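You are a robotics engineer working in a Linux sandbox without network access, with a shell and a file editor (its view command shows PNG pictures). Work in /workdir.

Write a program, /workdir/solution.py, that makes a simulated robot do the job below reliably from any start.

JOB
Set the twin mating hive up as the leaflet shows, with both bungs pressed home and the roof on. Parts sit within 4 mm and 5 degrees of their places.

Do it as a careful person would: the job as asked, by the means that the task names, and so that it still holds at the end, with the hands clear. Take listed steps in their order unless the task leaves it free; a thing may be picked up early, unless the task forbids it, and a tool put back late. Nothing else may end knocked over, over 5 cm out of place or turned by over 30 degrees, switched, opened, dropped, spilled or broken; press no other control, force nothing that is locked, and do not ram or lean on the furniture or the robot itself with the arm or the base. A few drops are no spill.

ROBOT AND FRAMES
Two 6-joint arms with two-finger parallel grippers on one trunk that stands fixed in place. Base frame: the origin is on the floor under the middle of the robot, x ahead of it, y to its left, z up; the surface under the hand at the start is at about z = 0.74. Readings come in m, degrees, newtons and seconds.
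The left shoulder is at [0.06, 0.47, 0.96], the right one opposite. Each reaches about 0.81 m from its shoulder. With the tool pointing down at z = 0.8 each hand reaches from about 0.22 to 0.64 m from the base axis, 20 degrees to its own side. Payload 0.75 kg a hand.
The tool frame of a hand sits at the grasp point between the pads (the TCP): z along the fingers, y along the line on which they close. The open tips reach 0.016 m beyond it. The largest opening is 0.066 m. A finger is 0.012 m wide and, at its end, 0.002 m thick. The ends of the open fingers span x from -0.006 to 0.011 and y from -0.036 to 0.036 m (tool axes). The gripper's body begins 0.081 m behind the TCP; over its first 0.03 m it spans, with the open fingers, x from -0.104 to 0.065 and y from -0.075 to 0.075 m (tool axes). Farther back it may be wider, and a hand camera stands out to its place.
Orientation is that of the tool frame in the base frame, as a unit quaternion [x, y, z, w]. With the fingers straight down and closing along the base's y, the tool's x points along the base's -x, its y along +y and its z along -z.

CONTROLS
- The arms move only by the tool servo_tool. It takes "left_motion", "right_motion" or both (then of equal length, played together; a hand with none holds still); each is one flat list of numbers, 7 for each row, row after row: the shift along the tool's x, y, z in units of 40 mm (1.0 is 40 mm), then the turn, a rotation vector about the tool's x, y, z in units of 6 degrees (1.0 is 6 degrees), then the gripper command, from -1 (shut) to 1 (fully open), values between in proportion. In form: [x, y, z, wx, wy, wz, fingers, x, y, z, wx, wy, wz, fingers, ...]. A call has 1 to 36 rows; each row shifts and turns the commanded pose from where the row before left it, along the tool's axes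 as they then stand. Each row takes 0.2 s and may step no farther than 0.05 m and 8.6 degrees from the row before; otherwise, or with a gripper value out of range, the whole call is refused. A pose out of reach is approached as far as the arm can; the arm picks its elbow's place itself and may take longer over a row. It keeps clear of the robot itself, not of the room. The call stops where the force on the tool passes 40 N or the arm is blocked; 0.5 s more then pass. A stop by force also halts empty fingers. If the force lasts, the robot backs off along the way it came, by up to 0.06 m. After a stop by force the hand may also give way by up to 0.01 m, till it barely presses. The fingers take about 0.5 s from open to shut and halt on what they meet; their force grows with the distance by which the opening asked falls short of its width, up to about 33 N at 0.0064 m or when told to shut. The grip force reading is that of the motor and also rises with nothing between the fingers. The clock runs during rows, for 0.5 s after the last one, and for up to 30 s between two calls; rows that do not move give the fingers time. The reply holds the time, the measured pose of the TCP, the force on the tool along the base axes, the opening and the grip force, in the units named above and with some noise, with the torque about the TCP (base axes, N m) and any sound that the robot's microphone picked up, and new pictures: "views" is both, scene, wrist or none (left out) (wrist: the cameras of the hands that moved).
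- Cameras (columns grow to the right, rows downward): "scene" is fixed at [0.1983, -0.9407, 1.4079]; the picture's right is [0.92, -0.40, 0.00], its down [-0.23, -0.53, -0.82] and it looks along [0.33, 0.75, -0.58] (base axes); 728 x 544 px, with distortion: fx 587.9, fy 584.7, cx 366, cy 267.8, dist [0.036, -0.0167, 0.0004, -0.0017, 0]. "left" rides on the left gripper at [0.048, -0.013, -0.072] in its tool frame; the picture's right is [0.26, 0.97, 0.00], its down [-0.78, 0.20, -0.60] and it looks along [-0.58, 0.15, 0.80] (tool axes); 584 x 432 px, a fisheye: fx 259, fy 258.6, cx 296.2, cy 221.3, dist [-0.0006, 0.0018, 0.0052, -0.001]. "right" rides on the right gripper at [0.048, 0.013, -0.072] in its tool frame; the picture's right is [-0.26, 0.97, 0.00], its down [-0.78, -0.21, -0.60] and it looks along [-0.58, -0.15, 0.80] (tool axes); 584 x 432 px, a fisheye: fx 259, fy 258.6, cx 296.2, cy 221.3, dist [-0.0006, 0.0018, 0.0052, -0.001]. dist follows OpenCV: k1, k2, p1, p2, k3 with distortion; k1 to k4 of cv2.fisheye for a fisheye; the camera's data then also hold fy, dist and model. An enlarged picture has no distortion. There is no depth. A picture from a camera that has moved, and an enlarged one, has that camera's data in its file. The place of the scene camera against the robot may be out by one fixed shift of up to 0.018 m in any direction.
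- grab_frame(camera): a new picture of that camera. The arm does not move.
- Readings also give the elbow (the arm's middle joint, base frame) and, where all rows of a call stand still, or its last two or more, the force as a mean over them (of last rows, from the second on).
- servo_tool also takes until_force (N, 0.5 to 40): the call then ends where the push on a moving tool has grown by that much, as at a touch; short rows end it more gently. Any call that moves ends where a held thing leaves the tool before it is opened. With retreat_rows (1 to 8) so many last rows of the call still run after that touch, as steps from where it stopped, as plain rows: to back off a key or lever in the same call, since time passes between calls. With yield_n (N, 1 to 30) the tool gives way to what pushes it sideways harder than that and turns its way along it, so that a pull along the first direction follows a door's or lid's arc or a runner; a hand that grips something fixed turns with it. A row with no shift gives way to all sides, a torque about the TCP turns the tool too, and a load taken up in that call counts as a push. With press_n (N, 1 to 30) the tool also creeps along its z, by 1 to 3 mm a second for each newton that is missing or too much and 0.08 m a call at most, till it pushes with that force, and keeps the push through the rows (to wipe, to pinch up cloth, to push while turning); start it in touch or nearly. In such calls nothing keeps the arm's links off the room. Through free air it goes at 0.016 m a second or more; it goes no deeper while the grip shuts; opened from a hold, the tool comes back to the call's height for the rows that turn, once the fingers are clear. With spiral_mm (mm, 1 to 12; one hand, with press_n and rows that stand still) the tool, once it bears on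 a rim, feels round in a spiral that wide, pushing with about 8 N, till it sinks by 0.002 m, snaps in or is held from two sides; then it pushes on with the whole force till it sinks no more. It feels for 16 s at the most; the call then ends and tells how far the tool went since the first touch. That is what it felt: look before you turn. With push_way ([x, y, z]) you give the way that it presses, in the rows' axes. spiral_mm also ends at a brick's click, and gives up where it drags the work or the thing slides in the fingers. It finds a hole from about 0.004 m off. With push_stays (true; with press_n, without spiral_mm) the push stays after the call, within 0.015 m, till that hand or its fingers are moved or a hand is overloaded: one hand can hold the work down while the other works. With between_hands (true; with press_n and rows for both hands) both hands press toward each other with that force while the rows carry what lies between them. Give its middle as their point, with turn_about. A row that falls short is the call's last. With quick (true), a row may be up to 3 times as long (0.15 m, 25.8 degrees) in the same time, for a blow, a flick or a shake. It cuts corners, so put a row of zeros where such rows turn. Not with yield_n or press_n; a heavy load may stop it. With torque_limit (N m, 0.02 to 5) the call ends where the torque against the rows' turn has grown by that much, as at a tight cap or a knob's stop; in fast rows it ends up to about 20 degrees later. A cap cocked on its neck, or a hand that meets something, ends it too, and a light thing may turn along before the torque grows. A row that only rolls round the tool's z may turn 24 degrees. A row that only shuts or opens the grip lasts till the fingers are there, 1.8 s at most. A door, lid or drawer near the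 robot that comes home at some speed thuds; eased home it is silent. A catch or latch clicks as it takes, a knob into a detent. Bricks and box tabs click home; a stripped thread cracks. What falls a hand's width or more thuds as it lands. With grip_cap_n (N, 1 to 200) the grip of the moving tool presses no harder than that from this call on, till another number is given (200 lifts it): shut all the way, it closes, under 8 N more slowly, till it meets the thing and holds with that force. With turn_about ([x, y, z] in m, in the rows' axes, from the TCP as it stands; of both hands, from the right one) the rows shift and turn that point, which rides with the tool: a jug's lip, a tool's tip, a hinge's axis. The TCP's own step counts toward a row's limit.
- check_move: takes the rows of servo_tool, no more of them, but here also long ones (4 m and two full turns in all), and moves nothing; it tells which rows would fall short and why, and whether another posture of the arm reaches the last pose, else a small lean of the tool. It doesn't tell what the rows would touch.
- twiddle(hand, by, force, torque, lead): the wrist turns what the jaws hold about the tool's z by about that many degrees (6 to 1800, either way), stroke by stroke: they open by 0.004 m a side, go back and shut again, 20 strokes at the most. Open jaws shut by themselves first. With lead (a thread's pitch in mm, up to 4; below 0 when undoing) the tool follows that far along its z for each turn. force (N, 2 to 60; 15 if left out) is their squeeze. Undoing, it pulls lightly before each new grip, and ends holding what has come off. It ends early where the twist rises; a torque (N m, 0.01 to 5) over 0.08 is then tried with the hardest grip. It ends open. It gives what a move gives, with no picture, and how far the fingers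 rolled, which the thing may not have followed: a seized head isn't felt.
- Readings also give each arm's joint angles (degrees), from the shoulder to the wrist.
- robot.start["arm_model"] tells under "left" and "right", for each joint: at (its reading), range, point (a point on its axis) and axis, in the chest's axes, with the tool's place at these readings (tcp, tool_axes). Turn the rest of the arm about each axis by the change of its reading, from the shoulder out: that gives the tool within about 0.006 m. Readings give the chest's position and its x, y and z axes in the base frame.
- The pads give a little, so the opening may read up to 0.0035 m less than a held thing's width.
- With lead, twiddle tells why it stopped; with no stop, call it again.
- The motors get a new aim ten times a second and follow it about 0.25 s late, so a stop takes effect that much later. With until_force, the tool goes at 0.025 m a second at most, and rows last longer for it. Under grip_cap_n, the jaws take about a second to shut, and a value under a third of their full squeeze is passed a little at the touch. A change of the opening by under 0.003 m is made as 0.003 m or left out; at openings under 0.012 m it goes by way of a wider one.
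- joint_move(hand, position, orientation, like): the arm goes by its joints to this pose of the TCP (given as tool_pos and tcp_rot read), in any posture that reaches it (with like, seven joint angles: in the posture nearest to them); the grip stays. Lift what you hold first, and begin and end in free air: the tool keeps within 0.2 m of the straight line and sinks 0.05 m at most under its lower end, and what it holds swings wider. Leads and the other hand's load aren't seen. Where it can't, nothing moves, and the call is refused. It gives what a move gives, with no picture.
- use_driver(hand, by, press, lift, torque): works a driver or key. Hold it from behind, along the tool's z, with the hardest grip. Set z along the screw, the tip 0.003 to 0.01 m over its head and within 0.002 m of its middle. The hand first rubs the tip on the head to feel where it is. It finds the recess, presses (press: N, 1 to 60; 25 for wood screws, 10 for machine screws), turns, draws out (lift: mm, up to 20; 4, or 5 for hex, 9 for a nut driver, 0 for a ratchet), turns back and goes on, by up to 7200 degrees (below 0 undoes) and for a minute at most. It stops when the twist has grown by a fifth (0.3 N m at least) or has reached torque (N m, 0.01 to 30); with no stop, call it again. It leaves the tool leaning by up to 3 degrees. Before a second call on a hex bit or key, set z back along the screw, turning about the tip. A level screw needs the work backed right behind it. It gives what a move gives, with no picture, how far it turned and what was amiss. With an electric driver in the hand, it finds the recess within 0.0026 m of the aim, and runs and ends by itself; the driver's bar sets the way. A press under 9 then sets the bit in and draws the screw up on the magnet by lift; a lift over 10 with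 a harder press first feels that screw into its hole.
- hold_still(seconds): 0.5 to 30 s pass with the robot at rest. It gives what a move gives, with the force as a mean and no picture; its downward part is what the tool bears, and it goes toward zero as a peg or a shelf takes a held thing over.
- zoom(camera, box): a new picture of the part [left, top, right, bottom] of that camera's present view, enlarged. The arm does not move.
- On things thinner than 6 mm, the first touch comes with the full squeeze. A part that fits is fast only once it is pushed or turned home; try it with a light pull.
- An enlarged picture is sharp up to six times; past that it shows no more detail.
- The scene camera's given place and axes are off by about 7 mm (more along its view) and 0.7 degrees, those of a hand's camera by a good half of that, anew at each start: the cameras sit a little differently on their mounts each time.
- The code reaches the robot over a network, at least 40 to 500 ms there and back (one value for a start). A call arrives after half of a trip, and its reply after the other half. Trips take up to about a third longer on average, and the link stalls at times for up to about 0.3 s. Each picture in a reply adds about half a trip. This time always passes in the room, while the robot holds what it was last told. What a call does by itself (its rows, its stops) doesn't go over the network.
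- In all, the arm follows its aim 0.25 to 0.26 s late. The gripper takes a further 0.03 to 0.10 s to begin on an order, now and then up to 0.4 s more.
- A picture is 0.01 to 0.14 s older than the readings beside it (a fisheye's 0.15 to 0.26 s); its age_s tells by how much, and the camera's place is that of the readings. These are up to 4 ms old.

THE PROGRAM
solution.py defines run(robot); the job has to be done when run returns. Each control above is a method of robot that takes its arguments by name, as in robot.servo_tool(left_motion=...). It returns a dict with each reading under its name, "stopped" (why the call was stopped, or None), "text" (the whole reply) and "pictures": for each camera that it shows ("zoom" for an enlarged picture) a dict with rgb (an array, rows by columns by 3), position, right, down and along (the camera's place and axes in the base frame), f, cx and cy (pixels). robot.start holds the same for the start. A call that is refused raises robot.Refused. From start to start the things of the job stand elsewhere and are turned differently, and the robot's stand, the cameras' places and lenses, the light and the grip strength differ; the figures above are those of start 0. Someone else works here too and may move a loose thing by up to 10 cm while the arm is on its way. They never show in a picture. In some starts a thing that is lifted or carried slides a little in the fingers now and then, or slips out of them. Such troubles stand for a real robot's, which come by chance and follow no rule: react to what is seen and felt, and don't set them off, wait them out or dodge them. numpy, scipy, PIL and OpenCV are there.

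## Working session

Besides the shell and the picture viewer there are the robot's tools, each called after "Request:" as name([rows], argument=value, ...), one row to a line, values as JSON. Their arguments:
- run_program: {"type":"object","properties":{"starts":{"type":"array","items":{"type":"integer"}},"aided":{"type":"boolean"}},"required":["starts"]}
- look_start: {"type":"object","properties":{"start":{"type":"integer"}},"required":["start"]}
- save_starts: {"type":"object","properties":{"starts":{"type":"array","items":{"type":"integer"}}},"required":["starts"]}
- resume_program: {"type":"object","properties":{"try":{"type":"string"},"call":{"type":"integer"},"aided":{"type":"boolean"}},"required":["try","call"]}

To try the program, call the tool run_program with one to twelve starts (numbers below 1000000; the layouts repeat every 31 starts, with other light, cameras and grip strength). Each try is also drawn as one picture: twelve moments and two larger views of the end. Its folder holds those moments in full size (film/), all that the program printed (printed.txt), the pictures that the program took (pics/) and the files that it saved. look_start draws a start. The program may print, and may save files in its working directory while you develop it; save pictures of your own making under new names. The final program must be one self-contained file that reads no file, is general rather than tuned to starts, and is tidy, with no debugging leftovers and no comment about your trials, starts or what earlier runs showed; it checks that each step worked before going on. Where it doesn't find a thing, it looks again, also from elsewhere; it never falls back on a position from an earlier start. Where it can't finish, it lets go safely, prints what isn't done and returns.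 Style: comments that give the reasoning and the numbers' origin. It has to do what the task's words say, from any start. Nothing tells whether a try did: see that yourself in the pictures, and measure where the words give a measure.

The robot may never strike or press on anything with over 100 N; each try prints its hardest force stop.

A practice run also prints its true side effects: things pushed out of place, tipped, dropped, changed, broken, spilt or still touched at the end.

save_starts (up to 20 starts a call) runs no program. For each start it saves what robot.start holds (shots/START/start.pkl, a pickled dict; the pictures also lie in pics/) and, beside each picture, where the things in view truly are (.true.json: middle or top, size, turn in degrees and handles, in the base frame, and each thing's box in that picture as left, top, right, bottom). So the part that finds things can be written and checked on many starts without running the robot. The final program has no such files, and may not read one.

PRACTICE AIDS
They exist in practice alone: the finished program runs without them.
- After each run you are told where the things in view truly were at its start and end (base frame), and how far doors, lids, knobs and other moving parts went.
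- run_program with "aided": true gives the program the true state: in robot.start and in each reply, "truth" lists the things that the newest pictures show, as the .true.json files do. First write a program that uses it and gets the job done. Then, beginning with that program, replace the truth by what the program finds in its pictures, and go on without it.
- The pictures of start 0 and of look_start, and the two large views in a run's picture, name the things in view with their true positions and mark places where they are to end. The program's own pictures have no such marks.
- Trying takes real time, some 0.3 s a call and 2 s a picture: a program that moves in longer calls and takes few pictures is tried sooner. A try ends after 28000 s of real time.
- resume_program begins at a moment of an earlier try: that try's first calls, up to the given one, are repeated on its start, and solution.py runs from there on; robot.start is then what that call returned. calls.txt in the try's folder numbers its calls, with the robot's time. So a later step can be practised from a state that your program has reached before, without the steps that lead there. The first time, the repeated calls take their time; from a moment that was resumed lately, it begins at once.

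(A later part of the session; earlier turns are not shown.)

```bash
cd /workdir && cat src/60_world.py src/62_search.py
```

```text
# ---------------------------------------------------------------------------------------------
# The world as the program knows it: the robot's readings, the belief, and looking at things.
# ---------------------------------------------------------------------------------------------

# A hand truly lies off its reading by the joints' zero errors, a shift of the arm's foot, a shift
# of the fingers and some sag.  These constants are learnt while looking; here are their spreads.
ARM_CONSTANTS = np.r_[np.array([1.3, 0.8, 1.0, 2.5, 1.3, 1.5]) * DEG, [3.5 * MM] * 3, [0.4 * DEG] * 3,
                      [1.5 * MM] * 3, [0.7 * DEG] * 3]
ARM_REST = spread(0.9, 0.25)        # what the constants leave unexplained; it changes with the posture
READING_NOISE = spread(0.15, 0.06)
BENCH_GRID = np.stack(np.meshgrid(np.arange(0.15, 1.05, 0.01), np.arange(-0.9, 0.85, 0.01), TABLE_Z, indexing="ij"), -1)[:, :, 0]


def arm_error(angles, hand):
    """How the arm's constants move the tool, in its own axes."""
    J, frames = jacobian(angles, hand), links(angles, hand)
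    # Gravity bends the elbow and the wrist as the lever of the hand's weight about each of them.
    levers = [np.cross(frames[6][:3, 3] - frames[j][:3, 3], -UP) @ frames[j][:3, JOINT_AXES[j]] / length
              for j, length in ((2, 0.5), (3, 0.2), (4, 0.2))]
    return np.hstack([J, adjoint(inverse(frames[6]) @ pose(p=shoulder(hand))), np.eye(6)[:, :3], J[:, 2:5] * levers])


def camera_pose(data):
    axes = np.array([data["right"], data["down"], data["along"]]).T
    return pose(Rotation.from_matrix(axes).as_matrix(), data["position"])


def kind_of(name):
    return name.rstrip(" 0123456789")


class Arm:
    """One arm's latest readings."""

    def __init__(self, hand, reply):
        self.hand = hand
        self.note(reply)

    def note(self, reply):
        self.read = pose(Rotation.from_quat(reply[f"{self.hand}_tcp_rot"]).as_matrix(), reply[f"{self.hand}_tool_pos"])
        self.angles = solve(self.read, self.hand)
        self.opening = reply[f"{self.hand}_grip_width"]
        self.force = np.array(reply[f"{self.hand}_wrist_force"])


class World(Belief):
    def __init__(self, robot):
        super().__init__()
        self.robot, self.rng = robot, np.random.default_rng(0)
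        self.shapes, self.robot_shapes = make_shapes(), make_robot_shapes()
        self.things, self.bench_seen = [], np.zeros(BENCH_GRID.shape[:2], bool)
        self.bench = {camera: np.array([4.7, 0.31, 0.27]) for camera in robot.start["pictures"]}
        self.lenses = {camera: (data["f"], np.array([data["cx"], data["cy"]]), np.array(data["rgb"].shape[1::-1]))
                       for camera, data in robot.start["pictures"].items()}
        # The cameras' spreads are those that the robot's description gives.
        self.add("scene camera", None, camera_pose(robot.start["pictures"]["scene"]), spread([9, 9, 12], 0.6))
        self.arms = {hand: Arm(hand, robot.start) for hand in HANDS}
        for hand, arm in self.arms.items():
            self.add(f"{hand} constants", None, np.zeros(len(ARM_CONSTANTS)), np.diag(ARM_CONSTANTS ** 2))
            self.add(hand, None, arm.read, np.zeros((6, 6)))
            self.follow(hand, arm.read, arm.angles, 0)
            mount = inverse(arm.read) @ camera_pose(robot.start["pictures"][hand])
            self.add(f"{hand} camera", hand, mount, spread([2.8, 2.8, 3.8], 0.3))
            self.set_fingers(hand)

    def follow(self, hand, read_before, angles_before, kept):
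        """Moves a hand's node to its new reading; only the share `kept` of its unexplained error stays."""
        arm, node, constants = self.arms[hand], self.nodes[hand], self.nodes[f"{hand} constants"]
        change = arm_error(arm.angles, hand) - kept * arm_error(angles_before, hand)
        node.local = arm.read @ motion(kept * difference(read_before, node.local) + change @ constants.local)
        H = np.zeros((6, len(self.cov)))
        H[:, node.index], H[:, constants.index] = kept * np.eye(6), change
        self.carry(hand, H)
        self.loosen(hand, (1 - kept ** 2) * ARM_REST + READING_NOISE)

    def set_fingers(self, hand):
        for side in (-1, 1):
            self.add(f"{hand} finger {side + 1}", hand, shift(y=side * self.arms[hand].opening / 2),
                     spread([0.1, 0.2, 0.1], 0.1), self.robot_shapes[side])

    def note(self, reply):
        """Takes in the readings of a reply."""
        for hand, arm in self.arms.items():
            read, angles = arm.read, arm.angles
            arm.note(reply)
            if not np.array_equal(read, arm.read):
                self.follow(hand, read, angles, np.exp(-np.linalg.norm(arm.angles - angles) / (50 * DEG)))
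            self.set_fingers(hand)

    def reading_for(self, hand, tool):
        """What the hand has to read for it to truly lie at a pose."""
        arm, constants = self.arms[hand], self.nodes[f"{hand} constants"].local
        error = difference(arm.read, self.pose(hand))
        angles = solve(tool @ inverse(motion(error)), hand)
        error += (arm_error(angles, hand) - arm_error(arm.angles, hand)) @ constants
        return tool @ inverse(motion(error))

    def bodies(self, without=None):
        """Everything that can hide something in a picture."""
        found = [(node.shape, self.pose(name)) for name, node in self.nodes.items() if node.shape and name != without]
        for hand, arm in self.arms.items():
            frames = links(arm.angles, hand)
            found += [(self.robot_shapes["palm"], self.pose(hand)), (self.robot_shapes["forearm"], frames[3]),
                      (self.robot_shapes["upper arm"], frames[1])]
        return found

    def bench_span(self, *more):
        """The corners of the rectangle round all that was seen of the bench."""
        spots = np.vstack([BENCH_GRID[self.bench_seen][:, :2], *more])
        return np.array([spots.min(0), spots.max(0)])

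    def corners(self, *names):
        return np.vstack([apply(self.pose(name), self.nodes[name].shape.corners) for name in names])

    def shoot(self, camera, points=None, margin=0.015):
        """An enlarged picture that holds these points, or the whole view."""
        f, middle, size = self.lenses[camera]
        low, high = (np.zeros(2), size) if camera == "scene" else (middle - 0.72 * f, middle + 0.72 * f)
        if points is not None:
            seen = apply(inverse(self.pose(f"{camera} camera")), points)
            off_axis = np.linalg.norm(seen[:, :2], axis=1, keepdims=True)
            angle = np.arctan2(off_axis, seen[:, 2:])
            # The scene camera is nearly a pinhole; a fisheye's radius grows with the angle itself.
            pixels = middle + f * unit(seen[:, :2]) * (np.tan(np.minimum(angle, 1.3)) if camera == "scene"
                                                       else np.minimum(angle, 0.75))
            room = f * margin / np.median(np.linalg.norm(seen, axis=1))
            low, high = pixels.min(0) - room, pixels.max(0) + room
            half = np.minimum(np.maximum((high - low) / 2, size / 12), size / 2)     # sharp up to six times
            centre = np.clip((low + high) / 2, half, size - half)
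            low, high = centre - half, centre + half
        box = [int(value) for value in np.rint(np.r_[low, high])]
        picture = Picture(self.robot.zoom(camera=camera, box=box)["pictures"]["zoom"], camera)
        self.bench[camera] = bench_tint(picture, self.bench[camera])
        return picture

    def match(self, picture, name, extra=0):
        seen, H = self.relative(name, f"{picture.camera} camera")
        return Match(picture, self.nodes[name].shape, seen, H @ self.cov @ H.T + extra,
                     self.pose(f"{picture.camera} camera"), self.bodies(name), self.rng)

    def absorb(self, name, match, roughness=0):
        """A match is never better than a quarter of a pixel, nor than the shapes themselves."""
        seen, H = self.relative(name, f"{match.picture.camera} camera")
        blur = np.hypot(0.1 * MM, 0.25 * np.median(match.outline.pixel_size))
        surprise = difference(seen, match.measured[0]) + match.measured[1]
        noise = match.noise + spread(blur / MM, 0.1) + roughness
        # Its distance comes from its size in the picture, so a small thing far away is unsure in depth.
        noise[:3, :3] += np.outer(*[inverse(seen)[:3, 3] * 0.15 * MM / match.shape.radius] * 2)
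        # A measurement far off all expectation is more likely a little wrong than the belief is.
        oddness = surprise @ np.linalg.solve(H @ self.cov @ H.T + noise, surprise)
        self.update(H, surprise, noise * max(1, oddness / 15) ** 2)


# ---------------------------------------------------------------------------------------------
# Finding a thing whose place is unknown: poses are proposed where its colours show and no known
# thing explains them, and the best few are put to the test of the edges.
# ---------------------------------------------------------------------------------------------

# The labels that a kind's pixels mostly get, and those that they may get, lit or in shade.
MAIN_COLOURS = {"hive": (GREEN,), "roof": (SLATE,), "leaflet": (WHITE,), "flask": (BLUE,), "cover": (WOOD,),
                "feeder": (WHITE,), "slide": (YELLOW,), "bung": (CORK,), "frame": (WOOD, WAX), "full rack": (WOOD, WAX),
                **dict.fromkeys(("divider", "standing divider", "rack", "divider stand", "slide stand"), (BROWN, CORK))}
COLOURS = {kind: main + {"hive": (WOOD, BROWN), "roof": (GREEN, WOOD, BROWN, CORK, WHITE), "flask": (DARK,),
                         "leaflet": (SLATE, GREEN, WOOD, DARK), "feeder": (SLATE, DARK), "slide": (WAX,), "bung": (BROWN,),
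                         "cover": (BROWN, CORK)}.get(kind, (WOOD, BROWN, CORK) + (YELLOW,) * (WAX in main))
           for kind, main in MAIN_COLOURS.items()}
EXPLAINED = BLUE + 1


def level_spread(M, along_mm, up_mm, tip_deg, yaw_deg):
    """A covariance in a thing's own axes from spreads along and across the bench."""
    R = np.kron(np.eye(2), M[:3, :3])
    return R.T @ spread([along_mm, along_mm, up_mm], [tip_deg, tip_deg, yaw_deg]) @ R


class Search:
    """Looks through one picture for things that the world does not hold yet."""

    def __init__(self, world, picture):
        self.world, self.picture = world, picture
        self.labels = paint_labels(cv2.GaussianBlur(picture.rgb, (0, 0), 0.8), world.bench[picture.camera])

    def map_bench(self):
        """Notes where on the bench's plane its colour shows."""
        view = self.world.pose(f"{self.picture.camera} camera")
        seen = apply(inverse(view), BENCH_GRID.reshape(-1, 3))
        pixels = self.picture.project(seen)
        shown = np.flatnonzero(self.picture.inside(pixels) & (seen[:, 2] > 0.05))
        bare = cv2.medianBlur((self.labels == BENCH).astype(np.uint8), 5)[tuple(np.rint(pixels[shown]).astype(int).T[::-1])]
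        found = np.zeros(BENCH_GRID.shape[:2], np.uint8)
        found.flat[shown] = bare
        self.world.bench_seen |= cv2.morphologyEx(found, cv2.MORPH_OPEN, np.ones((3, 3), np.uint8)) > 0

    def unexplained(self, view):
        labels = self.labels.copy()
        for name in self.world.things:
            seen = inverse(view) @ self.world.pose(name)
            mask = np.zeros(labels.shape, np.uint8)
            for corners, _ in self.world.nodes[name].shape.pieces:
                points = apply(seen, corners * MM)
                if points[:, 2].min() > 0.02:
                    cv2.fillConvexPoly(mask, cv2.convexHull(np.rint(self.picture.project(points)).astype(np.int32)), 1)
            mask = cv2.dilate(mask, np.ones((5, 5), np.uint8))
            labels[(mask > 0) & np.isin(labels, COLOURS[kind_of(name)])] = EXPLAINED
        return np.pad(labels, 1, constant_values=EXPLAINED)

    def propose(self, kind, tumbled, count):
        """Poses at which the thing's silhouette is filled with its colours and ringed by others."""
        picture, rng, shape = self.picture, self.world.rng, self.world.shapes[kind]
        view = self.world.pose(f"{picture.camera} camera")
        labels = self.unexplained(view)
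        low, high = self.world.bench_span(SURE_BENCH) + (shape.high - shape.low).min() / 3 * np.array([[1], [-1]])
        inner_score, outer_score = np.full(EXPLAINED + 1, -1.0), np.full(EXPLAINED + 1, 0.3)
        inner_score[[DARK, EXPLAINED]], outer_score[[BENCH, DARK, EXPLAINED]] = -0.1, (0.6, 0.1, 0.2)
        main, inner = list(MAIN_COLOURS[kind]), shape.samples
        inner_score[list(COLOURS[kind])], outer_score[main] = 0.6, -0.6
        inner_score[main] = 1
        angles = np.arange(12) * np.pi / 6
        ways = np.stack([np.cos(angles), np.sin(angles)], 1)

        def label_at(pixels):
            x, y = np.clip(np.rint(pixels).astype(int) + 1, 0, picture.size + 1).T
            return labels[y, x].T

        def rate(poses):
            seen = inverse(view) @ poses
            hull = picture.project(apply(seen, shape.hull))
            rim = np.take_along_axis(hull, (hull @ ways.T).argmax(1)[..., None], 1)
            step = (2 + 0.004 * picture.f / np.maximum(seen[:, 2, 3], 0.03))[:, None, None]
            ring = np.concatenate([rim + step * ways, (rim + np.roll(rim, 1, 1) + step * (ways + np.roll(ways, 1, 0))) / 2], 1)
            spots = apply(poses, shape.centre[None])[:, 0, :2]
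            off_bench = np.maximum(np.maximum(low - spots, spots - high), 0).sum(1)
            return (inner_score[label_at(picture.project(apply(seen, inner)))].mean(1) + outer_score[label_at(ring)].mean(1)
                    - 20 * off_bench)

        def rested(R, lift):
            return TABLE_Z + lift - (R[:, 2] @ shape.hull.T).min(1)

        patches = cv2.erode(np.isin(labels, main).astype(np.uint8), np.ones((2, 2), np.uint8))
        rows, columns = np.nonzero(patches)
        if not len(rows):
            return []
        # Small patches get more than their share of seeds, so that a big one cannot crowd them out.
        crowd = cv2.blur(patches.astype(np.float32), (41, 41))[rows, columns] ** -0.7
        tries = 12000
        seeds = rng.choice(len(rows), tries, p=crowd / crowd.sum())
        rays = picture.rays(np.stack([columns[seeds], rows[seeds]], 1) - 1.0) @ view[:3, :3].T
        yaws = rng.uniform(-np.pi, np.pi, tries) / (8 if kind == "leaflet" else 1)      # the leaflet faces its reader
        R, lift = turn(2, yaws), np.zeros(tries)
        if tumbled:
            # Half of the seeds lie flat on the bench; the others lean or lie on something.
            R, half = R @ shape.rests[rng.choice(len(shape.rests), tries, p=shape.rest_odds)], tries // 2
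            R[:half] = Rotation.from_rotvec(rng.normal(size=(half, 3)) * 0.3).as_matrix() @ R[:half]
            lift[:half] = tumbled * rng.uniform(0, 1, half) ** 2
        spot = (R @ inner[rng.choice(len(inner), tries), :, None])[..., 0]
        place = view[:3, 3] + rays * ((rested(R, lift) + spot[:, 2] - view[2, 3]) / rays[:, 2])[:, None] - spot
        good = (rays[:, 2] < 0) & ((place[:, :2] > low - shape.radius) & (place[:, :2] < high + shape.radius)).all(1)
        poses, lift = pose(R, place)[good], lift[good]
        if not len(poses):
            return []
        rating = rate(poses)
        # The best seeds go on, but only so many from one place.
        best, taken = [], collections.Counter()
        for i in np.argsort(-rating)[:3000]:
            cell = tuple(poses[i, :2, 3] // shape.radius)
            taken[cell] += 1
            if taken[cell] <= (60 if tumbled else 12) and len(best) < 200:
                best.append(i)
        poses, lift, rating = poses[best], lift[best], rating[best]
        for scale in np.geomspace(1, 0.15, 40):
            turns = rng.normal(size=(len(poses), 3)) * scale * [0.3 * bool(tumbled), 0.3 * bool(tumbled), 0.3 - shape.radius * 0.8]
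            R = Rotation.from_rotvec(turns).as_matrix() @ poses[:, :3, :3]
            place = apply(poses, shape.centre) - R @ shape.centre + rng.normal(size=(len(poses), 3)) * scale * shape.radius / 7
            place[:, 2] = rested(R, lift)
            trial = rate(pose(R, place))
            poses[trial > rating], rating = pose(R, place)[trial > rating], np.maximum(trial, rating)
        chosen = []
        for i in np.argsort(-rating):
            if rating[i] > max(0.3, rating.max() - 0.45) and len(chosen) < count and all(
                    not self.alike(kind, poses[i], other) for other in chosen):
                chosen.append(poses[i])
        return chosen

    def alike(self, kind, A, B):
        centre = self.world.shapes[kind].centre
        if np.linalg.norm(apply(A, centre) - apply(B, centre)) > 0.008 + self.world.shapes[kind].radius / 10:
            return False
        if kind in ("bung", "flask"):
            return A[:3, 2] @ B[:3, 2] > 0.95
        angle = gap(A, B)[1] if kind in ("hive", "slide", "leaflet") else min(gap(A, B)[1], gap(A @ HALF_TURN, B)[1])
        return angle < 18 * DEG

    def find(self, kind, tumbled=0.0, hints=()):
        """The best matches, best first.  tumbled: it may lie any way up, and up to so high over the bench."""
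        world, camera = self.world, f"{self.picture.camera} camera"
        guesses = [*hints, *self.propose(kind, tumbled, 16 if tumbled else 8)]
        if kind == "hive":
            guesses += [M @ HALF_TURN for M in guesses[:2]]
        view, others, matches = world.pose(camera), world.bodies(), []
        for M in guesses:
            # Along the bench the guess itself is the doubt; in height and tilt the camera's is, too.
            H = adjoint(inverse(M)) @ world.slope(camera)
            reach = 3 + 35 * world.shapes[kind].radius
            cov = level_spread(M, reach, *((3 + tumbled / MM / 2, 12, 12) if tumbled else (0.2, 0.1, 7)))
            upright = level_spread(M, 0, 1 / MM, 1 / DEG, 0)
            match = Match(self.picture, world.shapes[kind], inverse(view) @ M, cov + upright @ H @ world.cov @ H.T @ upright,
                          view, others, world.rng, tries=40)
            if match.count >= 20:
                match.found, match.filled = view @ match.seen, match.fill(COLOURS[kind], world.bench[self.picture.camera])
                match.merit = match.score - 3 / np.sqrt(match.count) + 2 * (match.filled - 1)
                matches.append(match)
        return sorted(matches, key=lambda match: -match.merit)
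```

```bash
cd /workdir && cat src/64_looking.py src/70_motion.py
```

```text
# ---------------------------------------------------------------------------------------------
# Looking: keeping track of the known things, and finding the missing ones.
# ---------------------------------------------------------------------------------------------

# Large things come first, so that they explain their pixels and hide what lies behind them.
INVENTORY = ("roof", "hive", "full rack", "cover 1", "cover 2", "leaflet", "flask", "feeder 1", "feeder 2",
             "standing divider", "slide stand", "slide 1", "slide 2", "bung 1", "bung 2")
ROUGH = ("leaflet", "flask")                    # mere obstacles, with shapes true to some millimetres only
FIXTURES = ROUGH + ("rack", "divider stand", "slide stand")
# The share of edge points that show: over 0.45 where a thing is, under 0.35 at chance likenesses.
SURE, DOUBTFUL = 0.42, 0.25
LEVEL_PLAY, FREE_PLAY = spread([4, 4, 0], [0, 0, 3]), spread(3, 3)
SURE_FRONT = 60         # the landing board's whole length, seen twice


class Looker(World):
    def put(self, name, M, cov, play):
        """play: how the thing may have moved between two looks."""
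        self.add(name, None, M, cov, self.shapes[kind_of(name)])
        self.nodes[name].play = play
        self.things.append(name)

    def forget(self, name):
        self.things.remove(name)
        self.nodes[name].shape = None

    def enter(self, name, match, tumbled):
        """Takes a thing that was found into the belief."""
        M = match.found
        if tumbled:
            self.put(name, M, spread(50, 20), FREE_PLAY)
        else:
            self.put(name, standing(M[0, 3], M[1, 3], TABLE_Z, yaw_of(M)), spread([50, 50, 0.3], [0.1, 0.1, 20]), LEVEL_PLAY)
        self.absorb(name, match, spread(8, 1.5) * (name in ROUGH))
        for number, (kind, place) in enumerate(GROUPS.get(name, ())):
            part = f"frame {number}" if kind == "frame" else kind
            self.put(part, np.eye(4), spread([1.5, 1, 0.3], [0.5, 0.3, 0.7]) * bool(number), FREE_PLAY if number else LEVEL_PLAY)
            self.nodes[part].parent, self.nodes[part].local = name, pose(p=np.array(place) * MM)
            self.attach(part, None)
        if name in GROUPS:
            self.forget(name)
        if name == "hive":
            self.front_odds = 0
            self.weigh_front(match.picture)

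    def discover(self, camera, names, tumbled=0.0):
        """Looks for things in a camera's whole view and confirms each in an enlarged picture."""
        whole = Search(self, self.shoot(camera))
        self.see_fingers(whole.picture)
        whole.map_bench()
        for name in names:
            kind, tried = kind_of(name), []
            loose = max(tumbled, 0.02 * (kind == "slide"))
            shape = self.shapes[kind]
            for guess in whole.find(kind, loose):
                middle = apply(guess.found, shape.centre)
                if (guess.support < DOUBTFUL or guess.filled < 0.4 or len(tried) == 3
                        or any(np.linalg.norm(middle - other) < shape.radius / 2 for other in tried)):
                    continue
                tried.append(middle)
                close = self.shoot(camera, apply(guess.found, shape.corners), 0.02)
                matches = Search(self, close).find(kind, loose, [guess.found])
                if matches and matches[0].filled > 0.55 and matches[0].support > (DOUBTFUL if name in ROUGH else SURE):
                    self.enter(name, matches[0], loose)
                    break

    def see_fingers(self, picture):
        """The fingers' outlines tell how the camera sits on its hand."""
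        for name in (f"{picture.camera} finger 0", f"{picture.camera} finger 2"):
            if name in self.nodes:
                match = self.match(picture, name)
                if match.count >= 30 and match.support > 0.6:
                    self.absorb(name, match, spread(0.2, 0.3))

    def track(self, picture, name):
        """True if the thing shows near its believed pose, False if it is gone, None if the picture cannot tell."""
        play = self.nodes[name].play
        match = self.match(picture, name)
        if match.count < 25:
            return None
        moved = False
        if match.support < 0.85:
            other = self.match(picture, name, play)
            moved = other.count > 0.7 * match.count and other.score > match.score + 0.25
            match = other if moved else match
        filled = match.fill(COLOURS[kind_of(name)], self.bench[picture.camera])
        if match.support < SURE or filled < 0.4:
            return False if match.count > 60 and (match.support < DOUBTFUL or filled < 0.4) else None
        if moved:
            self.loosen(name, 4 * play)
        self.absorb(name, match)
        return True

    def weigh_front(self, picture):
        """The landing board tells the hive's front from its back: it shows green where the bench would show."""
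        node, view = self.nodes["hive"], self.pose(f"{picture.camera} camera")
        for side in (-1, 1):
            spots = apply(inverse(view) @ self.pose("hive"), np.linspace((-125, side * 87, 4), (125, side * 87, 4), 30) * MM)
            pixels = picture.project(spots)
            shown = picture.inside(pixels) & (trace(self.bodies(), view, picture.rays(pixels))[0] > spots[:, 2] - 0.015)
            labels = paint_labels(picture.colours(pixels[None]), self.bench[picture.camera])[0, shown]
            self.front_odds -= side * (np.sum(labels == GREEN) - np.sum(labels == BENCH))
        if self.front_odds < 0:
            H = np.zeros((6, len(self.cov)))
            H[:, node.index] = adjoint(HALF_TURN)
            self.front_odds, node.local = -self.front_odds, node.local @ HALF_TURN
            self.carry("hive", H)

    def look(self, camera, names, points=None):
        """One picture of some points, or of the whole view; tells for each thing what track does."""
        picture = self.shoot(camera, points)
        self.see_fingers(picture)
        seen = {name: self.track(picture, name) for name in names}
        if seen.get("hive") and self.front_odds < SURE_FRONT:
            self.weigh_front(picture)
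        return seen


# ---------------------------------------------------------------------------------------------
# Moving.  The joints stick: each one follows only once its command has crossed a band of friction.
# The program keeps count of where in that band each command stands and crosses it when a joint
# has to turn round; what is left it takes out by the readings.
# ---------------------------------------------------------------------------------------------

FRICTION = np.radians([0.12, 0.66, 0.18, 0.1, 0.12, 0.1])       # half of each band, a little under its measure
SAG = np.radians([0, 0.55, 0, 0, 0, 0])                         # reading less command in the band's middle
SMALLEST_STEP = np.radians([0.03, 0.06, 0.08, 0.3, 0.3, 0.3])     # the wrist's joints move in jerks of this size
FAST, SLOW, CREEP = 0.03, 0.012, 0.004                          # metres in one row of 0.2 s
DRAWN_IN = np.radians([0, -20, 110, 0, 70, 0])


class Trouble(Exception):
    """A step did not go as planned."""


class Mover(Looker):
    def __init__(self, robot):
        super().__init__(robot)
        for arm in self.arms.values():
            arm.command, arm.slack, arm.fingers, arm.load = arm.read, np.zeros(6), 1.0, None
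            arm.resting = self.resting_posture(arm.hand)

    # ---- room for the hands ----

    def hand_probes(self, opening):
        return hand_probes(self.robot_shapes, opening)

    def load_probes(self, name, held):
        points = apply(held, self.nodes[name].shape.probes)
        return np.c_[points, np.zeros(len(points))]

    def obstacles(self, *without):
        loads = [arm.load for arm in self.arms.values()]
        return [(self.nodes[name].shape, self.pose(name)) for name in self.things if name not in (*without, *loads)]

    def hand_bodies(self, tool, opening):
        parts = self.robot_shapes
        return ([(parts[side], tool @ shift(y=side * opening / 2)) for side in (-1, 1)]
                + [(parts["palm"], tool), (parts["camera"], tool)])

    def arm_bodies(self, hand):
        arm = self.arms[hand]
        found = self.hand_bodies(self.pose(hand), arm.opening) + [(self.robot_shapes["forearm"], links(arm.angles, hand)[3])]
        return found + ([(self.nodes[arm.load].shape, self.pose(arm.load))] if arm.load else [])

    # ---- single calls ----

    def anchor(self, hand):
        """The robot does not tell its command, and a sum of rows drifts; in free air the readings give it."""
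        arm = self.arms[hand]
        arm.command = forward(arm.angles - SAG + arm.slack, hand)

    def send(self, hand, commands, fingers=None, **options):
        """Plays commanded poses; two still rows at the end let the arm come to rest before a picture."""
        arm = self.arms[hand]
        commands = np.concatenate([[arm.command], commands, [commands[-1]] * 2])
        steps = difference(commands[:-1], commands[1:]) / np.repeat([40 * MM, 6 * DEG], 3)
        fingers = np.broadcast_to(arm.fingers if fingers is None else fingers, len(steps))
        rows, arm.fingers = np.c_[steps, fingers], fingers[-1]
        for first in range(0, len(rows), 36):
            part = rows[first:first + 36]
            reply = self.robot.servo_tool(**{f"{hand}_motion": part.ravel().tolist()}, **options)
            self.note(reply)
            arm.command = commands[first + len(part)]
            short = [key for key in reply if "out of reach" in key]
            if reply["stopped"] or short:
                self.anchor(hand)
                raise Trouble(f"the {hand} arm stopped: {reply['stopped'] or reply[short[0]]}")
        return reply

    def play(self, hand, path, pace, afresh=False):
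        """Leads the readings along a path of joint angles, starting and ending softly.

        afresh: the command's lead over the readings, as left by pressing on something, is given up.
        """
        arm = self.arms[hand]
        path = np.vstack([arm.angles, path])
        tools = forward(path, hand)
        distances, angles = gap(tools[:-1], tools[1:])
        turning = np.maximum(angles, abs(np.diff(path, axis=0)).max(1)) / (5 * DEG * np.sqrt(pace / FAST))
        rows = np.r_[0, np.cumsum(np.maximum(distances / pace, turning) + 1e-9)]
        speeds = np.arange(1.0, np.ceil(rows[-1] + min(rows[-1], 2)) + 1)
        speeds = np.minimum(np.minimum(speeds, speeds[::-1]), 3)
        done = np.cumsum(speeds) / speeds.sum()
        wanted = np.stack([np.interp(done * rows[-1], rows, joint) for joint in path.T], 1)
        lead = solve(arm.command, hand) - arm.angles - arm.slack
        commands, before = [], arm.angles
        for share, angles in zip(done, wanted):
            arm.slack = np.clip(arm.slack + 2 * FRICTION * (angles - before) / SMALLEST_STEP, -FRICTION, FRICTION)
            commands.append(angles + arm.slack + lead - afresh * share * (lead + SAG))
            before = angles
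        self.send(hand, forward(np.array(commands), hand))

    def set_opening(self, hand, opening):
        self.send(hand, [self.arms[hand].command], np.clip(2 * opening / FULL_OPENING - 1, -1, 1))

    # ---- short, exact moves ----

    def glide(self, hand, tool, pace=SLOW, point=PINCH, afresh=False):
        """Takes the hand to a true pose, with a point of it going straight."""
        arm = self.arms[hand]
        goal = self.reading_for(hand, tool)
        change = solve(goal, hand) - arm.angles
        if (change + arm.angles < LOWEST - 8 * DEG).any() or (change + arm.angles > HIGHEST + 8 * DEG).any():
            raise Trouble(f"the {hand} arm cannot reach that far")
        # Wrist joints with less than a jerk to go stay put; the big joints bring the point to its place.
        change[3:][abs(change[3:]) < SMALLEST_STEP[3:]] = 0
        about = pose(p=point)
        for _ in range(2):
            angles = arm.angles + change
            slope = adjoint(inverse(about))[:3] @ jacobian(angles, hand)[:, :3]
            change[:3] += np.linalg.solve(slope, difference(forward(angles, hand) @ about, goal @ about)[:3])
        goal = forward(arm.angles + change, hand)
        count = 2 + int(gap(arm.read, goal)[0] / 0.02 + gap(arm.read, goal)[1] / (10 * DEG))
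        path = solve(blend(arm.read @ about, goal @ about, np.linspace(0, 1, count)[1:]) @ inverse(about), hand)
        self.play(hand, path, pace, afresh)

    def miss(self, hand, tool, point=PINCH):
        """How far a point of the hand lies off its place, in the base's axes, and the hand's turn off its own."""
        now = self.pose(hand)
        return apply(now, point) - apply(tool, point), gap(now, tool)[1]

    def settle(self, hand, tool, within, pace=SLOW, point=PINCH, tries=6, height=5 * MM):
        """Glides to a pose and corrects until the point is within a distance of its place.

        The shoulder's wide band of friction makes the height coarser than the rest, so a height
        that is near enough is left alone.
        """
        for attempt in range(tries + 1):
            off, angle = self.miss(hand, tool, point)
            if np.linalg.norm(off[:2]) < within and abs(off[2]) < height and angle < 0.6 * DEG + within / 0.25:
                return True
            if attempt < tries:
                self.glide(hand, shift(z=off[2] * (abs(off[2]) < 0.7 * height)) @ tool, pace, point)
        return False

    def press(self, hand, force, rows=6, sway=None, way=-UP):
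        """Lets the hand sink until it pushes with a force; sway lists shifts to go through meanwhile."""
        arm = self.arms[hand]
        before, shifts = arm.angles, np.zeros((rows, 3)) if sway is None else sway
        self.send(hand, pose(p=shifts) @ arm.command, press_n=force, push_way=(way @ arm.read[:3, :3]).tolist())
        arm.slack = np.clip(arm.slack + 2 * FRICTION * (arm.angles - before) / SMALLEST_STEP, -FRICTION, FRICTION)
        self.anchor(hand)

    # ---- long moves ----

    def ways(self, hand, start, end):
        """Joint paths between two postures, the plainest first."""
        count = 4 + int(abs(end - start).max() / (4 * DEG))
        shares = np.linspace(0, 1, count)[:, None]
        straight = start + (end - start) * shares
        # With the arm's own turn taken out, the hand can turn about one axis: a load then stays level.
        first, last = (turn(2, -angles[0]) @ forward(angles, hand)[:3, :3] for angles in (start, end))
        spin = Rotation.from_matrix(last @ first.T).as_rotvec()
        wrists = links(straight, hand)[4][:, :3, 3]
        for lift in (0, 0.04, 0.08, 0.14):
            raised = wrists + lift * np.minimum(4 * np.minimum(shares, 1 - shares), 1) * UP
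            turns = [turn(2, straight[:, 0]) @ Rotation.from_rotvec(shares * vector).as_matrix() @ first
                     for vector in (spin, spin - 2 * np.pi * unit(spin))]
            for R in turns + [forward(straight, hand)[:, :3, :3]]:
                path = solve(pose(R, raised) @ shift(z=HAND_LENGTH), hand)
                if (abs(np.diff(path, axis=0)).max() < 25 * DEG and (path > LOWEST - 8 * DEG).all()
                        and (path < HIGHEST + 8 * DEG).all()):
                    yield path
            if not lift:
                yield straight

    def route(self, hand, start, end):
        """A path that is as clear of everything as its two ends allow, or None."""
        arm = self.arms[hand]
        probes = self.hand_probes(arm.opening)
        if arm.load:
            probes = np.vstack([probes, self.load_probes(arm.load, self.nodes[arm.load].local)])
        obstacles = self.obstacles() + self.arm_bodies(OTHER_HAND[hand])
        error = inverse(arm.read) @ self.pose(hand)
        for path in self.ways(hand, start, end):
            tools = forward(path, hand) @ error
            room = clearance(tools, probes, obstacles)
            from_ends = [np.linalg.norm(tools[:, :3, 3] - tools[i, :3, 3], axis=1) / 6 + room[i] - 3 * MM for i in (0, -1)]
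            if (room > np.minimum(np.minimum(*from_ends), 0.018)).all():
                return path
        return None

    def travel(self, hand, tool):
        """Takes the hand, and what it holds, through free air to a true pose."""
        start, end = self.arms[hand].angles, solve(self.reading_for(hand, tool), hand)
        path = self.route(hand, start, end)
        # Otherwise the arm draws in and rises, swings, and reaches out again.
        for height in (0.5, 1.0):
            if path is None:
                drawn = [np.r_[angles[0], angles[1:3] + height * (DRAWN_IN - angles)[1:3], angles[3:]] for angles in (start, end)]
                legs = [self.route(hand, a, b) for a, b in itertools.pairwise([start, *drawn, end])]
                path = np.vstack(legs) if all(leg is not None for leg in legs) else None
        if path is None:
            raise Trouble(f"the {hand} arm finds no free way")
        self.play(hand, path, FAST, afresh=True)
        self.anchor(hand)

    def resting_posture(self, hand):
        """The arm turned outwards, so that it hides as little of the bench from the scene camera as it can."""
        view, parts = self.pose("scene camera"), self.robot_shapes
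        spots = np.stack(np.meshgrid(np.linspace(0.24, 0.8, 20), np.linspace(-0.7, 0.6, 40), TABLE_Z), -1).reshape(-1, 3)
        rays = apply(inverse(view), spots)

        def hidden(angles):
            frames = links(angles, hand)
            bodies = [(parts["upper arm"], frames[1]), (parts["forearm"], frames[3])] + self.hand_bodies(frames[6], FULL_OPENING)
            return np.sum(trace(bodies, view, rays)[1] >= 0) + 3 * abs(angles[0])

        return min((np.radians([-SIDE[hand] * waist, lean, elbow, 0, 60, 0]) for waist in (45, 70, 90, 110, 125)
                    for lean, elbow in ((-20, 110), (15, 90), (-45, 135))), key=hidden)

    def rest(self, hand):
        arm = self.arms[hand]
        if abs(arm.angles - arm.resting).max() > 12 * DEG:
            self.travel(hand, forward(arm.resting, hand))

    def view_from(self, hand, target, distance, preferred=None):
        """A free hand pose whose camera looks at a point, near the preferred direction if there is one."""
        count, rng = 1500, self.rng
        R = (turn(2, rng.uniform(-np.pi, np.pi, count)) @ turn(0, np.pi + rng.uniform(0.1, 1.0, count))
             @ turn(2, rng.uniform(-np.pi, np.pi, count)))
        cameras = pose(R, target - distance * R[:, :, 2])
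        tools = cameras @ inverse(self.nodes[f"{hand} camera"].local)
        angles = solve(tools, hand)
        cost = strain(angles) + 0.3 * abs(angles[:, [3, 5]]).sum(1) - 4 * R[:, :, 2] @ unit(-UP if preferred is None else preferred)
        best = np.argsort(cost)[:60]
        room = clearance(tools[best], self.hand_probes(self.arms[hand].opening), self.obstacles())
        best = best[(room > 0.02) & np.isfinite(cost[best])]
        return tools[best[0]] if len(best) else None
```

```bash
cd /workdir && cat src/80_handling.py src/85_fitting.py
```

```text
# ---------------------------------------------------------------------------------------------
# Taking hold of things, letting go of them, and passing them from hand to hand.
# ---------------------------------------------------------------------------------------------

BACK_OFF = 0.05             # a hand comes and goes this far along its fingers
SQUEEZE = 0.0035            # the opening may read this much less than a held thing's width


class Handler(Mover):
    def __init__(self, robot):
        super().__init__(robot)
        self.grips = {kind: Grips(kind, self.shapes[kind], self.robot_shapes) for kind in PINCHES}

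    # ---- rating holds ----

    def reach_cost(self, hand, *tools):
        """The strain of passing through several stacks of tool poses, one after the other."""
        angles = np.array([solve(stack, hand) for stack in tools])
        swing = abs(angles - angles[0]).max((0, -1))
        return strain(angles).max(0) + np.where(swing < 60 * DEG, (swing / (40 * DEG)) ** 2, np.inf)

    def room_for(self, tools, opening, obstacles):
        """The hand's least clearance on its way to these poses."""
        probes = self.hand_probes(opening)
        return np.min([clearance(tools @ shift(z=-back), probes, obstacles) for back in (0, 0.02, BACK_OFF)], axis=0)

    def rate(self, hand, name, M, lift, tools, widths, leeway):
        """The cost of each hold while the thing lies at M, and on its straight way up from there."""
        tools = M @ tools
        cost = self.reach_cost(hand, tools, shift(z=lift) @ tools, tools @ shift(z=-BACK_OFF))
        obstacles = self.obstacles(name)
        for width in np.unique(widths[np.isfinite(cost)]):
            some = np.flatnonzero(np.isfinite(cost) & (widths == width))
            room = self.room_for(tools[some], width + leeway, obstacles)
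            cost[some] += np.where(room > -2 * MM, (np.maximum(6 * MM - room, 0) / (4 * MM)) ** 2, np.inf)
        # The hand's camera sees most from above.
        return cost + 0.5 * (1 - tools[:, 2, 0]) + 0.7 * (1 + tools[:, 2, 2])

    def lift_for(self, name):
        """How far a thing has to rise to be free of all round it."""
        lifts = np.array([0.025, 0.04, 0.06, 0.08, 0.1, 0.12])
        probes = self.load_probes(name, np.eye(4))
        room = clearance(pose(p=np.outer(lifts, UP)) @ self.pose(name), probes, self.obstacles(name))
        return lifts[np.argmax(room > min(0.012, room.max() - MM))]

    def taking_costs(self, hand, name):
        grips = self.grips[kind_of(name)]
        return grips.costs + self.rate(hand, name, self.pose(name), self.lift_for(name), grips.tools, grips.widths, 0.01)

    # ---- one hand ----

    def inspect(self, hand, name, *more):
        """Looks through the hand's camera at a thing, and at others if they show."""
        if self.look(hand, [*more, name])[name] is False:
            raise Trouble(f"the {name} is not where it was")

    def reach_for(self, hand, name, grip):
        """Brings the open fingers round a thing, correcting by what the hand's camera shows."""
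        grips = self.grips[kind_of(name)]
        tool, width = grips.tools[grip], grips.widths[grip]
        # The fingers open as far as leaves equal room inside and outside of them.
        openings = np.minimum(width + np.array([0.026, 0.02, 0.015, 0.01]), FULL_OPENING)
        rooms = [min(self.room_for(self.pose(name) @ tool, opening, self.obstacles(name)), (opening - width) / 2)
                 for opening in openings]
        self.set_opening(hand, openings[np.argmax(rooms)])
        self.travel(hand, self.pose(name) @ tool @ shift(z=-BACK_OFF))
        self.inspect(hand, name, *self.neighbours(name))
        self.glide(hand, self.pose(name) @ tool @ shift(z=-0.02))
        self.inspect(hand, name)
        self.settle(hand, self.pose(name) @ tool @ shift(z=-0.02), 2 * MM)
        self.glide(hand, self.pose(name) @ tool, CREEP)
        self.settle(hand, self.pose(name) @ tool, 1.8 * MM, CREEP, tries=3, height=2 * MM)

    def neighbours(self, name):
        middle = self.pose(name)[:3, 3]
        return [other for other in self.things if other not in (name, *ROUGH)
                and np.linalg.norm(self.pose(other)[:3, 3] - middle) < 0.08 + self.nodes[other].shape.radius]

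    def grip(self, hand, name, grip):
        """Shuts the fingers on a thing; it then lies centred between them and flat against their pads."""
        arm, grips = self.arms[hand], self.grips[kind_of(name)]
        tool, width = grips.tools[grip], grips.widths[grip]
        self.set_opening(hand, 0)
        if not width - SQUEEZE - 1.5 * MM < arm.opening < width + 3 * MM:
            raise Trouble(f"the {hand} hand missed the {name}")
        about = pose(p=PINCH)
        off = difference(about, inverse(self.pose(hand)) @ self.pose(name) @ tool @ about) * [1, 0, 1, 0, 1, 0]
        held = about @ motion(off) @ inverse(about) @ inverse(tool)
        own = adjoint(inverse(held) @ about)
        self.add(name, hand, held, own @ spread([1.5, 0.5, 1.5], [2, 2.5, 2]) @ own.T, self.nodes[name].shape)
        self.nodes[name].play = own @ spread([3, 0.3, 3], [1.5, 5, 1.5]) @ own.T
        arm.load, arm.width = name, width

    def take(self, hand, name, grip):
        lift = self.lift_for(name)
        self.reach_for(hand, name, grip)
        self.grip(hand, name, grip)
        self.glide(hand, shift(z=lift) @ self.pose(hand))
        self.check_load(hand)

    def check_load(self, hand):
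        arm = self.arms[hand]
        if arm.opening < arm.width - SQUEEZE - 1.5 * MM:
            raise Trouble(f"the {arm.load} slipped out of the {hand} hand")
        self.inspect(hand, arm.load)

    def withdraw(self, hand, opening):
        """Opens the fingers and draws them back along themselves."""
        self.set_opening(hand, opening)
        self.glide(hand, self.pose(hand) @ shift(z=-0.02), CREEP)
        self.glide(hand, self.pose(hand) @ shift(z=0.02 - BACK_OFF), afresh=True)
        self.anchor(hand)

    def let_go(self, hand, parent=None, leeway=0.009):
        arm = self.arms[hand]
        name, arm.load = arm.load, None
        self.attach(name, parent)
        self.loosen(name, spread(1.5, 1.5))
        self.nodes[name].play = FREE_PLAY
        self.withdraw(hand, arm.width + leeway)

    # ---- two hands ----

    def meeting(self, giver, held, tool):
        """Where in the air a thing is best passed on, and the cost; held and tool are the two holds."""
        count, taker = 4000, OTHER_HAND[giver]
        places = self.rng.uniform((0.26, -0.16, 0.98), (0.42, 0.16, 1.08), (count, 3))
        given = pose(Rotation.random(count, self.rng).as_matrix(), places)
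        M = given @ inverse(held)
        tools = {giver: given, taker: M @ tool}
        cost = sum(self.reach_cost(hand, stack, stack @ shift(z=-BACK_OFF)) + abs(solve(stack, hand)[:, 3:]).sum(1) / 6
                   for hand, stack in tools.items())
        # Each wrist stays on its own side and over the thing, and the thing hangs as upright as it can.
        left, right = (apply(tools[hand], -HAND_LENGTH * UP) for hand in HANDS)
        cost += 1 - M[:, 2, 2] + np.where((left[:, 1] - right[:, 1] > 0.24) & (np.minimum(left, right)[:, 2] > 0.98), 0, np.inf)
        return M[np.argmin(cost)], cost.min()

    def pass_on(self, giver, values):
        """Hands a thing over; values tell what each of the taker's holds will cost from then on."""
        taker, arm = OTHER_HAND[giver], self.arms[giver]
        name = arm.load
        grips, held = self.grips[kind_of(name)], inverse(self.nodes[name].local)
        costs = values + grips.costs + passing_cost(grips.beside(held[None], np.array([arm.width]))[0])
        plans = [(*self.meeting(giver, held, grips.tools[grip]), grip) for grip in np.argsort(costs)[:25]]
        M, cost, grip = min(plans, key=lambda plan: plan[1] + costs[plan[2]])
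        if not np.isfinite(cost + costs[grip]):
            raise Trouble(f"the {name} cannot be handed over")
        self.rest(taker)
        self.travel(giver, M @ held)
        self.check_load(giver)
        self.reach_for(taker, name, grip)
        self.grip(taker, name, grip)
        arm.load = None
        self.withdraw(giver, arm.width + 0.016)
        self.check_load(taker)
        self.rest(giver)


# ---------------------------------------------------------------------------------------------
# Setting the parts into the hive.
# ---------------------------------------------------------------------------------------------

# A part goes through one or two narrows on its way down.  For each: the height over its seat at
# which it would first touch, the height by which it is through, the level of the edge that has to
# enter, and how exactly that is lined up (mm).
NARROWS = {
    "divider": [(105, 85, 0, 0.8), (None, 0, 0, 0)],
    "feeder": [(86, 60, 0, 2.5), (13, 0, 73, 1)],
    "frame": [(96, 70, 0, 2.5), (13, 0, 83, 1)],
    "slide": [(32, 0, 0, 0.8)],
    "cover": [(4.5, 0, 0, 1)],
    "bung": [(6, 0, 0, 0.8)],
    "roof": [(34, 0, 0, 1.2)],
}
LINE_UP = 9 * MM        # the height of a hand is good to about 5 mm


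class Fitter(Handler):
    def setting_costs(self, hand, name, seats, tools, widths):
        """For each hold the cost of its best seat, and that seat."""
        kind = kind_of(name)
        seats = np.array([seat @ turned for seat in seats for turned in likenesses(kind)])
        # Beside a frame there is little room for the fingers; it may drop the last bit.
        raised = shift(z=3 * MM * (kind in ("frame", "feeder")))
        costs = np.array([self.rate(hand, name, self.pose("hive") @ raised @ seat, HOVER[kind], tools, widths, 0.003)
                          for seat in seats])
        return costs.min(0), seats[costs.argmin(0)]

    def off_seat(self, name, seat):
        """A part's shift and turn off a seat, in the hive's axes."""
        M = self.relative(name, "hive")[0]
        return M[:3, 3] - seat[:3, 3], Rotation.from_matrix(M[:3, :3] @ seat[:3, :3].T).as_rotvec()

    def watch(self, hand, name, scene=True):
        """Looks at a held part and the hive together, through the hand's camera and the scene's."""
        self.inspect(hand, name, "hive")
        if scene:
            self.look("scene", ["hive", name], self.corners(name))

    def aim(self, name, seat, height):
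        return self.pose("hive") @ shift(z=height) @ seat @ inverse(self.nodes[name].local)

    def line_up(self, hand, name, seat, height, point, within):
        """Moves and looks in turn until a look finds nothing more to correct."""
        for attempt in range(4):
            self.settle(hand, self.aim(name, seat, height), within, point=point)
            self.watch(hand, name, scene=not attempt and within < 2 * MM)
            if self.settle(hand, self.aim(name, seat, height), 1.4 * within, point=point, tries=0, height=7 * MM):
                return

    def lower(self, hand, name, seat, touch, through, point):
        """Lowers a part through a narrows, lightly pushing and, if it catches, swaying it."""
        def height():
            return self.off_seat(name, seat)[0][2]

        if through > 0:
            self.glide(hand, self.aim(name, seat, touch - 3 * MM), CREEP, point)
            self.glide(hand, self.aim(name, seat, max(through, height() - 0.012)), CREEP, point)
        else:
            self.glide(hand, self.aim(name, seat, max(touch - 3 * MM, 2 * MM)), CREEP, point)
            self.press(hand, 3, rows=4 + int(height() / (3 * MM)))
        goal = through + 5 * MM if through > 0 else min(5 * MM, touch / 2)
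        for reach in (2, 3.5):
            if height() > max(goal, touch - 7 * MM if through > 0 else 0):
                angles = np.linspace(0, 4 * np.pi, 17)[1:, None]
                circle = np.c_[np.cos(angles), np.sin(angles), 0 * angles] * reach * MM * np.minimum(angles / np.pi, 1)
                self.press(hand, 2, sway=np.vstack([circle, np.zeros(3)]))
        return height() < max(goal, touch - 7 * MM if through > 0 else 0)

    def set_in(self, hand, name, seat):
        kind = kind_of(name)
        self.rest(OTHER_HAND[hand])
        self.travel(hand, self.aim(name, seat, HOVER[kind] + 0.005))
        self.watch(hand, name, scene=False)
        for touch, through, level, within in NARROWS[kind]:
            point = apply(self.nodes[name].local, level * MM * UP)
            if touch is None:
                self.glide(hand, self.aim(name, seat, 0.012), CREEP, point)
                self.press(hand, 4, 8)
                continue
            for attempt in range(3):
                self.line_up(hand, name, seat, touch * MM + LINE_UP, point, within * MM)
                if self.lower(hand, name, seat, touch * MM, through * MM, point):
                    break
            else:
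                raise Trouble(f"the {name} does not go in")
        self.watch(hand, name)
        self.let_go(hand, "hive")
        self.check_seat(name, seat, (hand, "scene"))

    def check_seat(self, name, seat, cameras):
        """Sets the guess that a part has gone home against the guess that it is still where it was left."""
        node = self.nodes[name]
        pictures = [self.shoot(camera, self.corners(name) if camera == "scene" else None) for camera in cameras]
        for picture in pictures:
            self.track(picture, "hive")
        guesses, scores = [(seat, spread(0.8, 0.7)), (node.local, spread(3, 3))], []
        for M, cov in guesses:
            self.add(name, "hive", M, cov, node.shape)
            matches = [self.match(picture, name) for picture in pictures]
            scores.append(np.mean([match.score if match.count >= 25 else NO_EDGE for match in matches]))
        self.add(name, "hive", *guesses[int(scores[1] > scores[0] + 0.1)], node.shape)
        self.nodes[name].play = FREE_PLAY
        return [self.track(picture, name) for picture in pictures], scores

    def values(self, name, seats):
        """For each hand and hold: what it still costs to get the part into a seat."""
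        grips, values = self.grips[kind_of(name)], {}
        for hand in HANDS:
            values[hand] = np.full(len(grips.tools), np.inf)
            values[hand][grips.fit] = self.setting_costs(hand, name, seats, grips.tools[grips.fit], grips.widths[grips.fit])[0]
        for _ in range(2):
            values = {hand: np.minimum(values[hand], (grips.passing_costs + values[OTHER_HAND[hand]] + grips.costs).min(1))
                      for hand in HANDS}
        return values

    def bring(self, name, seats):
        values = self.values(name, seats)
        costs = np.array([self.taking_costs(hand, name) + values[hand] for hand in HANDS])
        side, grip = np.unravel_index(np.argmin(costs), costs.shape)
        if not np.isfinite(costs[side, grip]):
            raise Trouble(f"no way to bring the {name}")
        hand = HANDS[side]
        self.rest(OTHER_HAND[hand])
        self.take(hand, name, grip)
        for _ in range(3):
            held = inverse(self.nodes[name].local)[None]
            cost, seat = self.setting_costs(hand, name, seats, held, np.array([self.arms[hand].width]))
            if cost[0] < 15:
                self.set_in(hand, name, seat[0])
                return seat[0]
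            self.pass_on(hand, values[OTHER_HAND[hand]])
            hand = OTHER_HAND[hand]

    def survey(self):
        for hand in HANDS:
            self.rest(hand)
        self.discover("scene", INVENTORY)
        for hand in HANDS:
            for x, y in ((0.45, 0.35), (0.5, 0.08)):
                self.travel(hand, self.view_from(hand, np.array([x, -y * SIDE[hand], 0.76]), 0.36, [0.6, 0.2 * SIDE[hand], -1]))
                self.look(hand, [name for name in self.things if name not in ROUGH])
                missing = [name for name in INVENTORY if name not in self.nodes]
                if missing:
                    self.discover(hand, missing)
            self.rest(hand)
```

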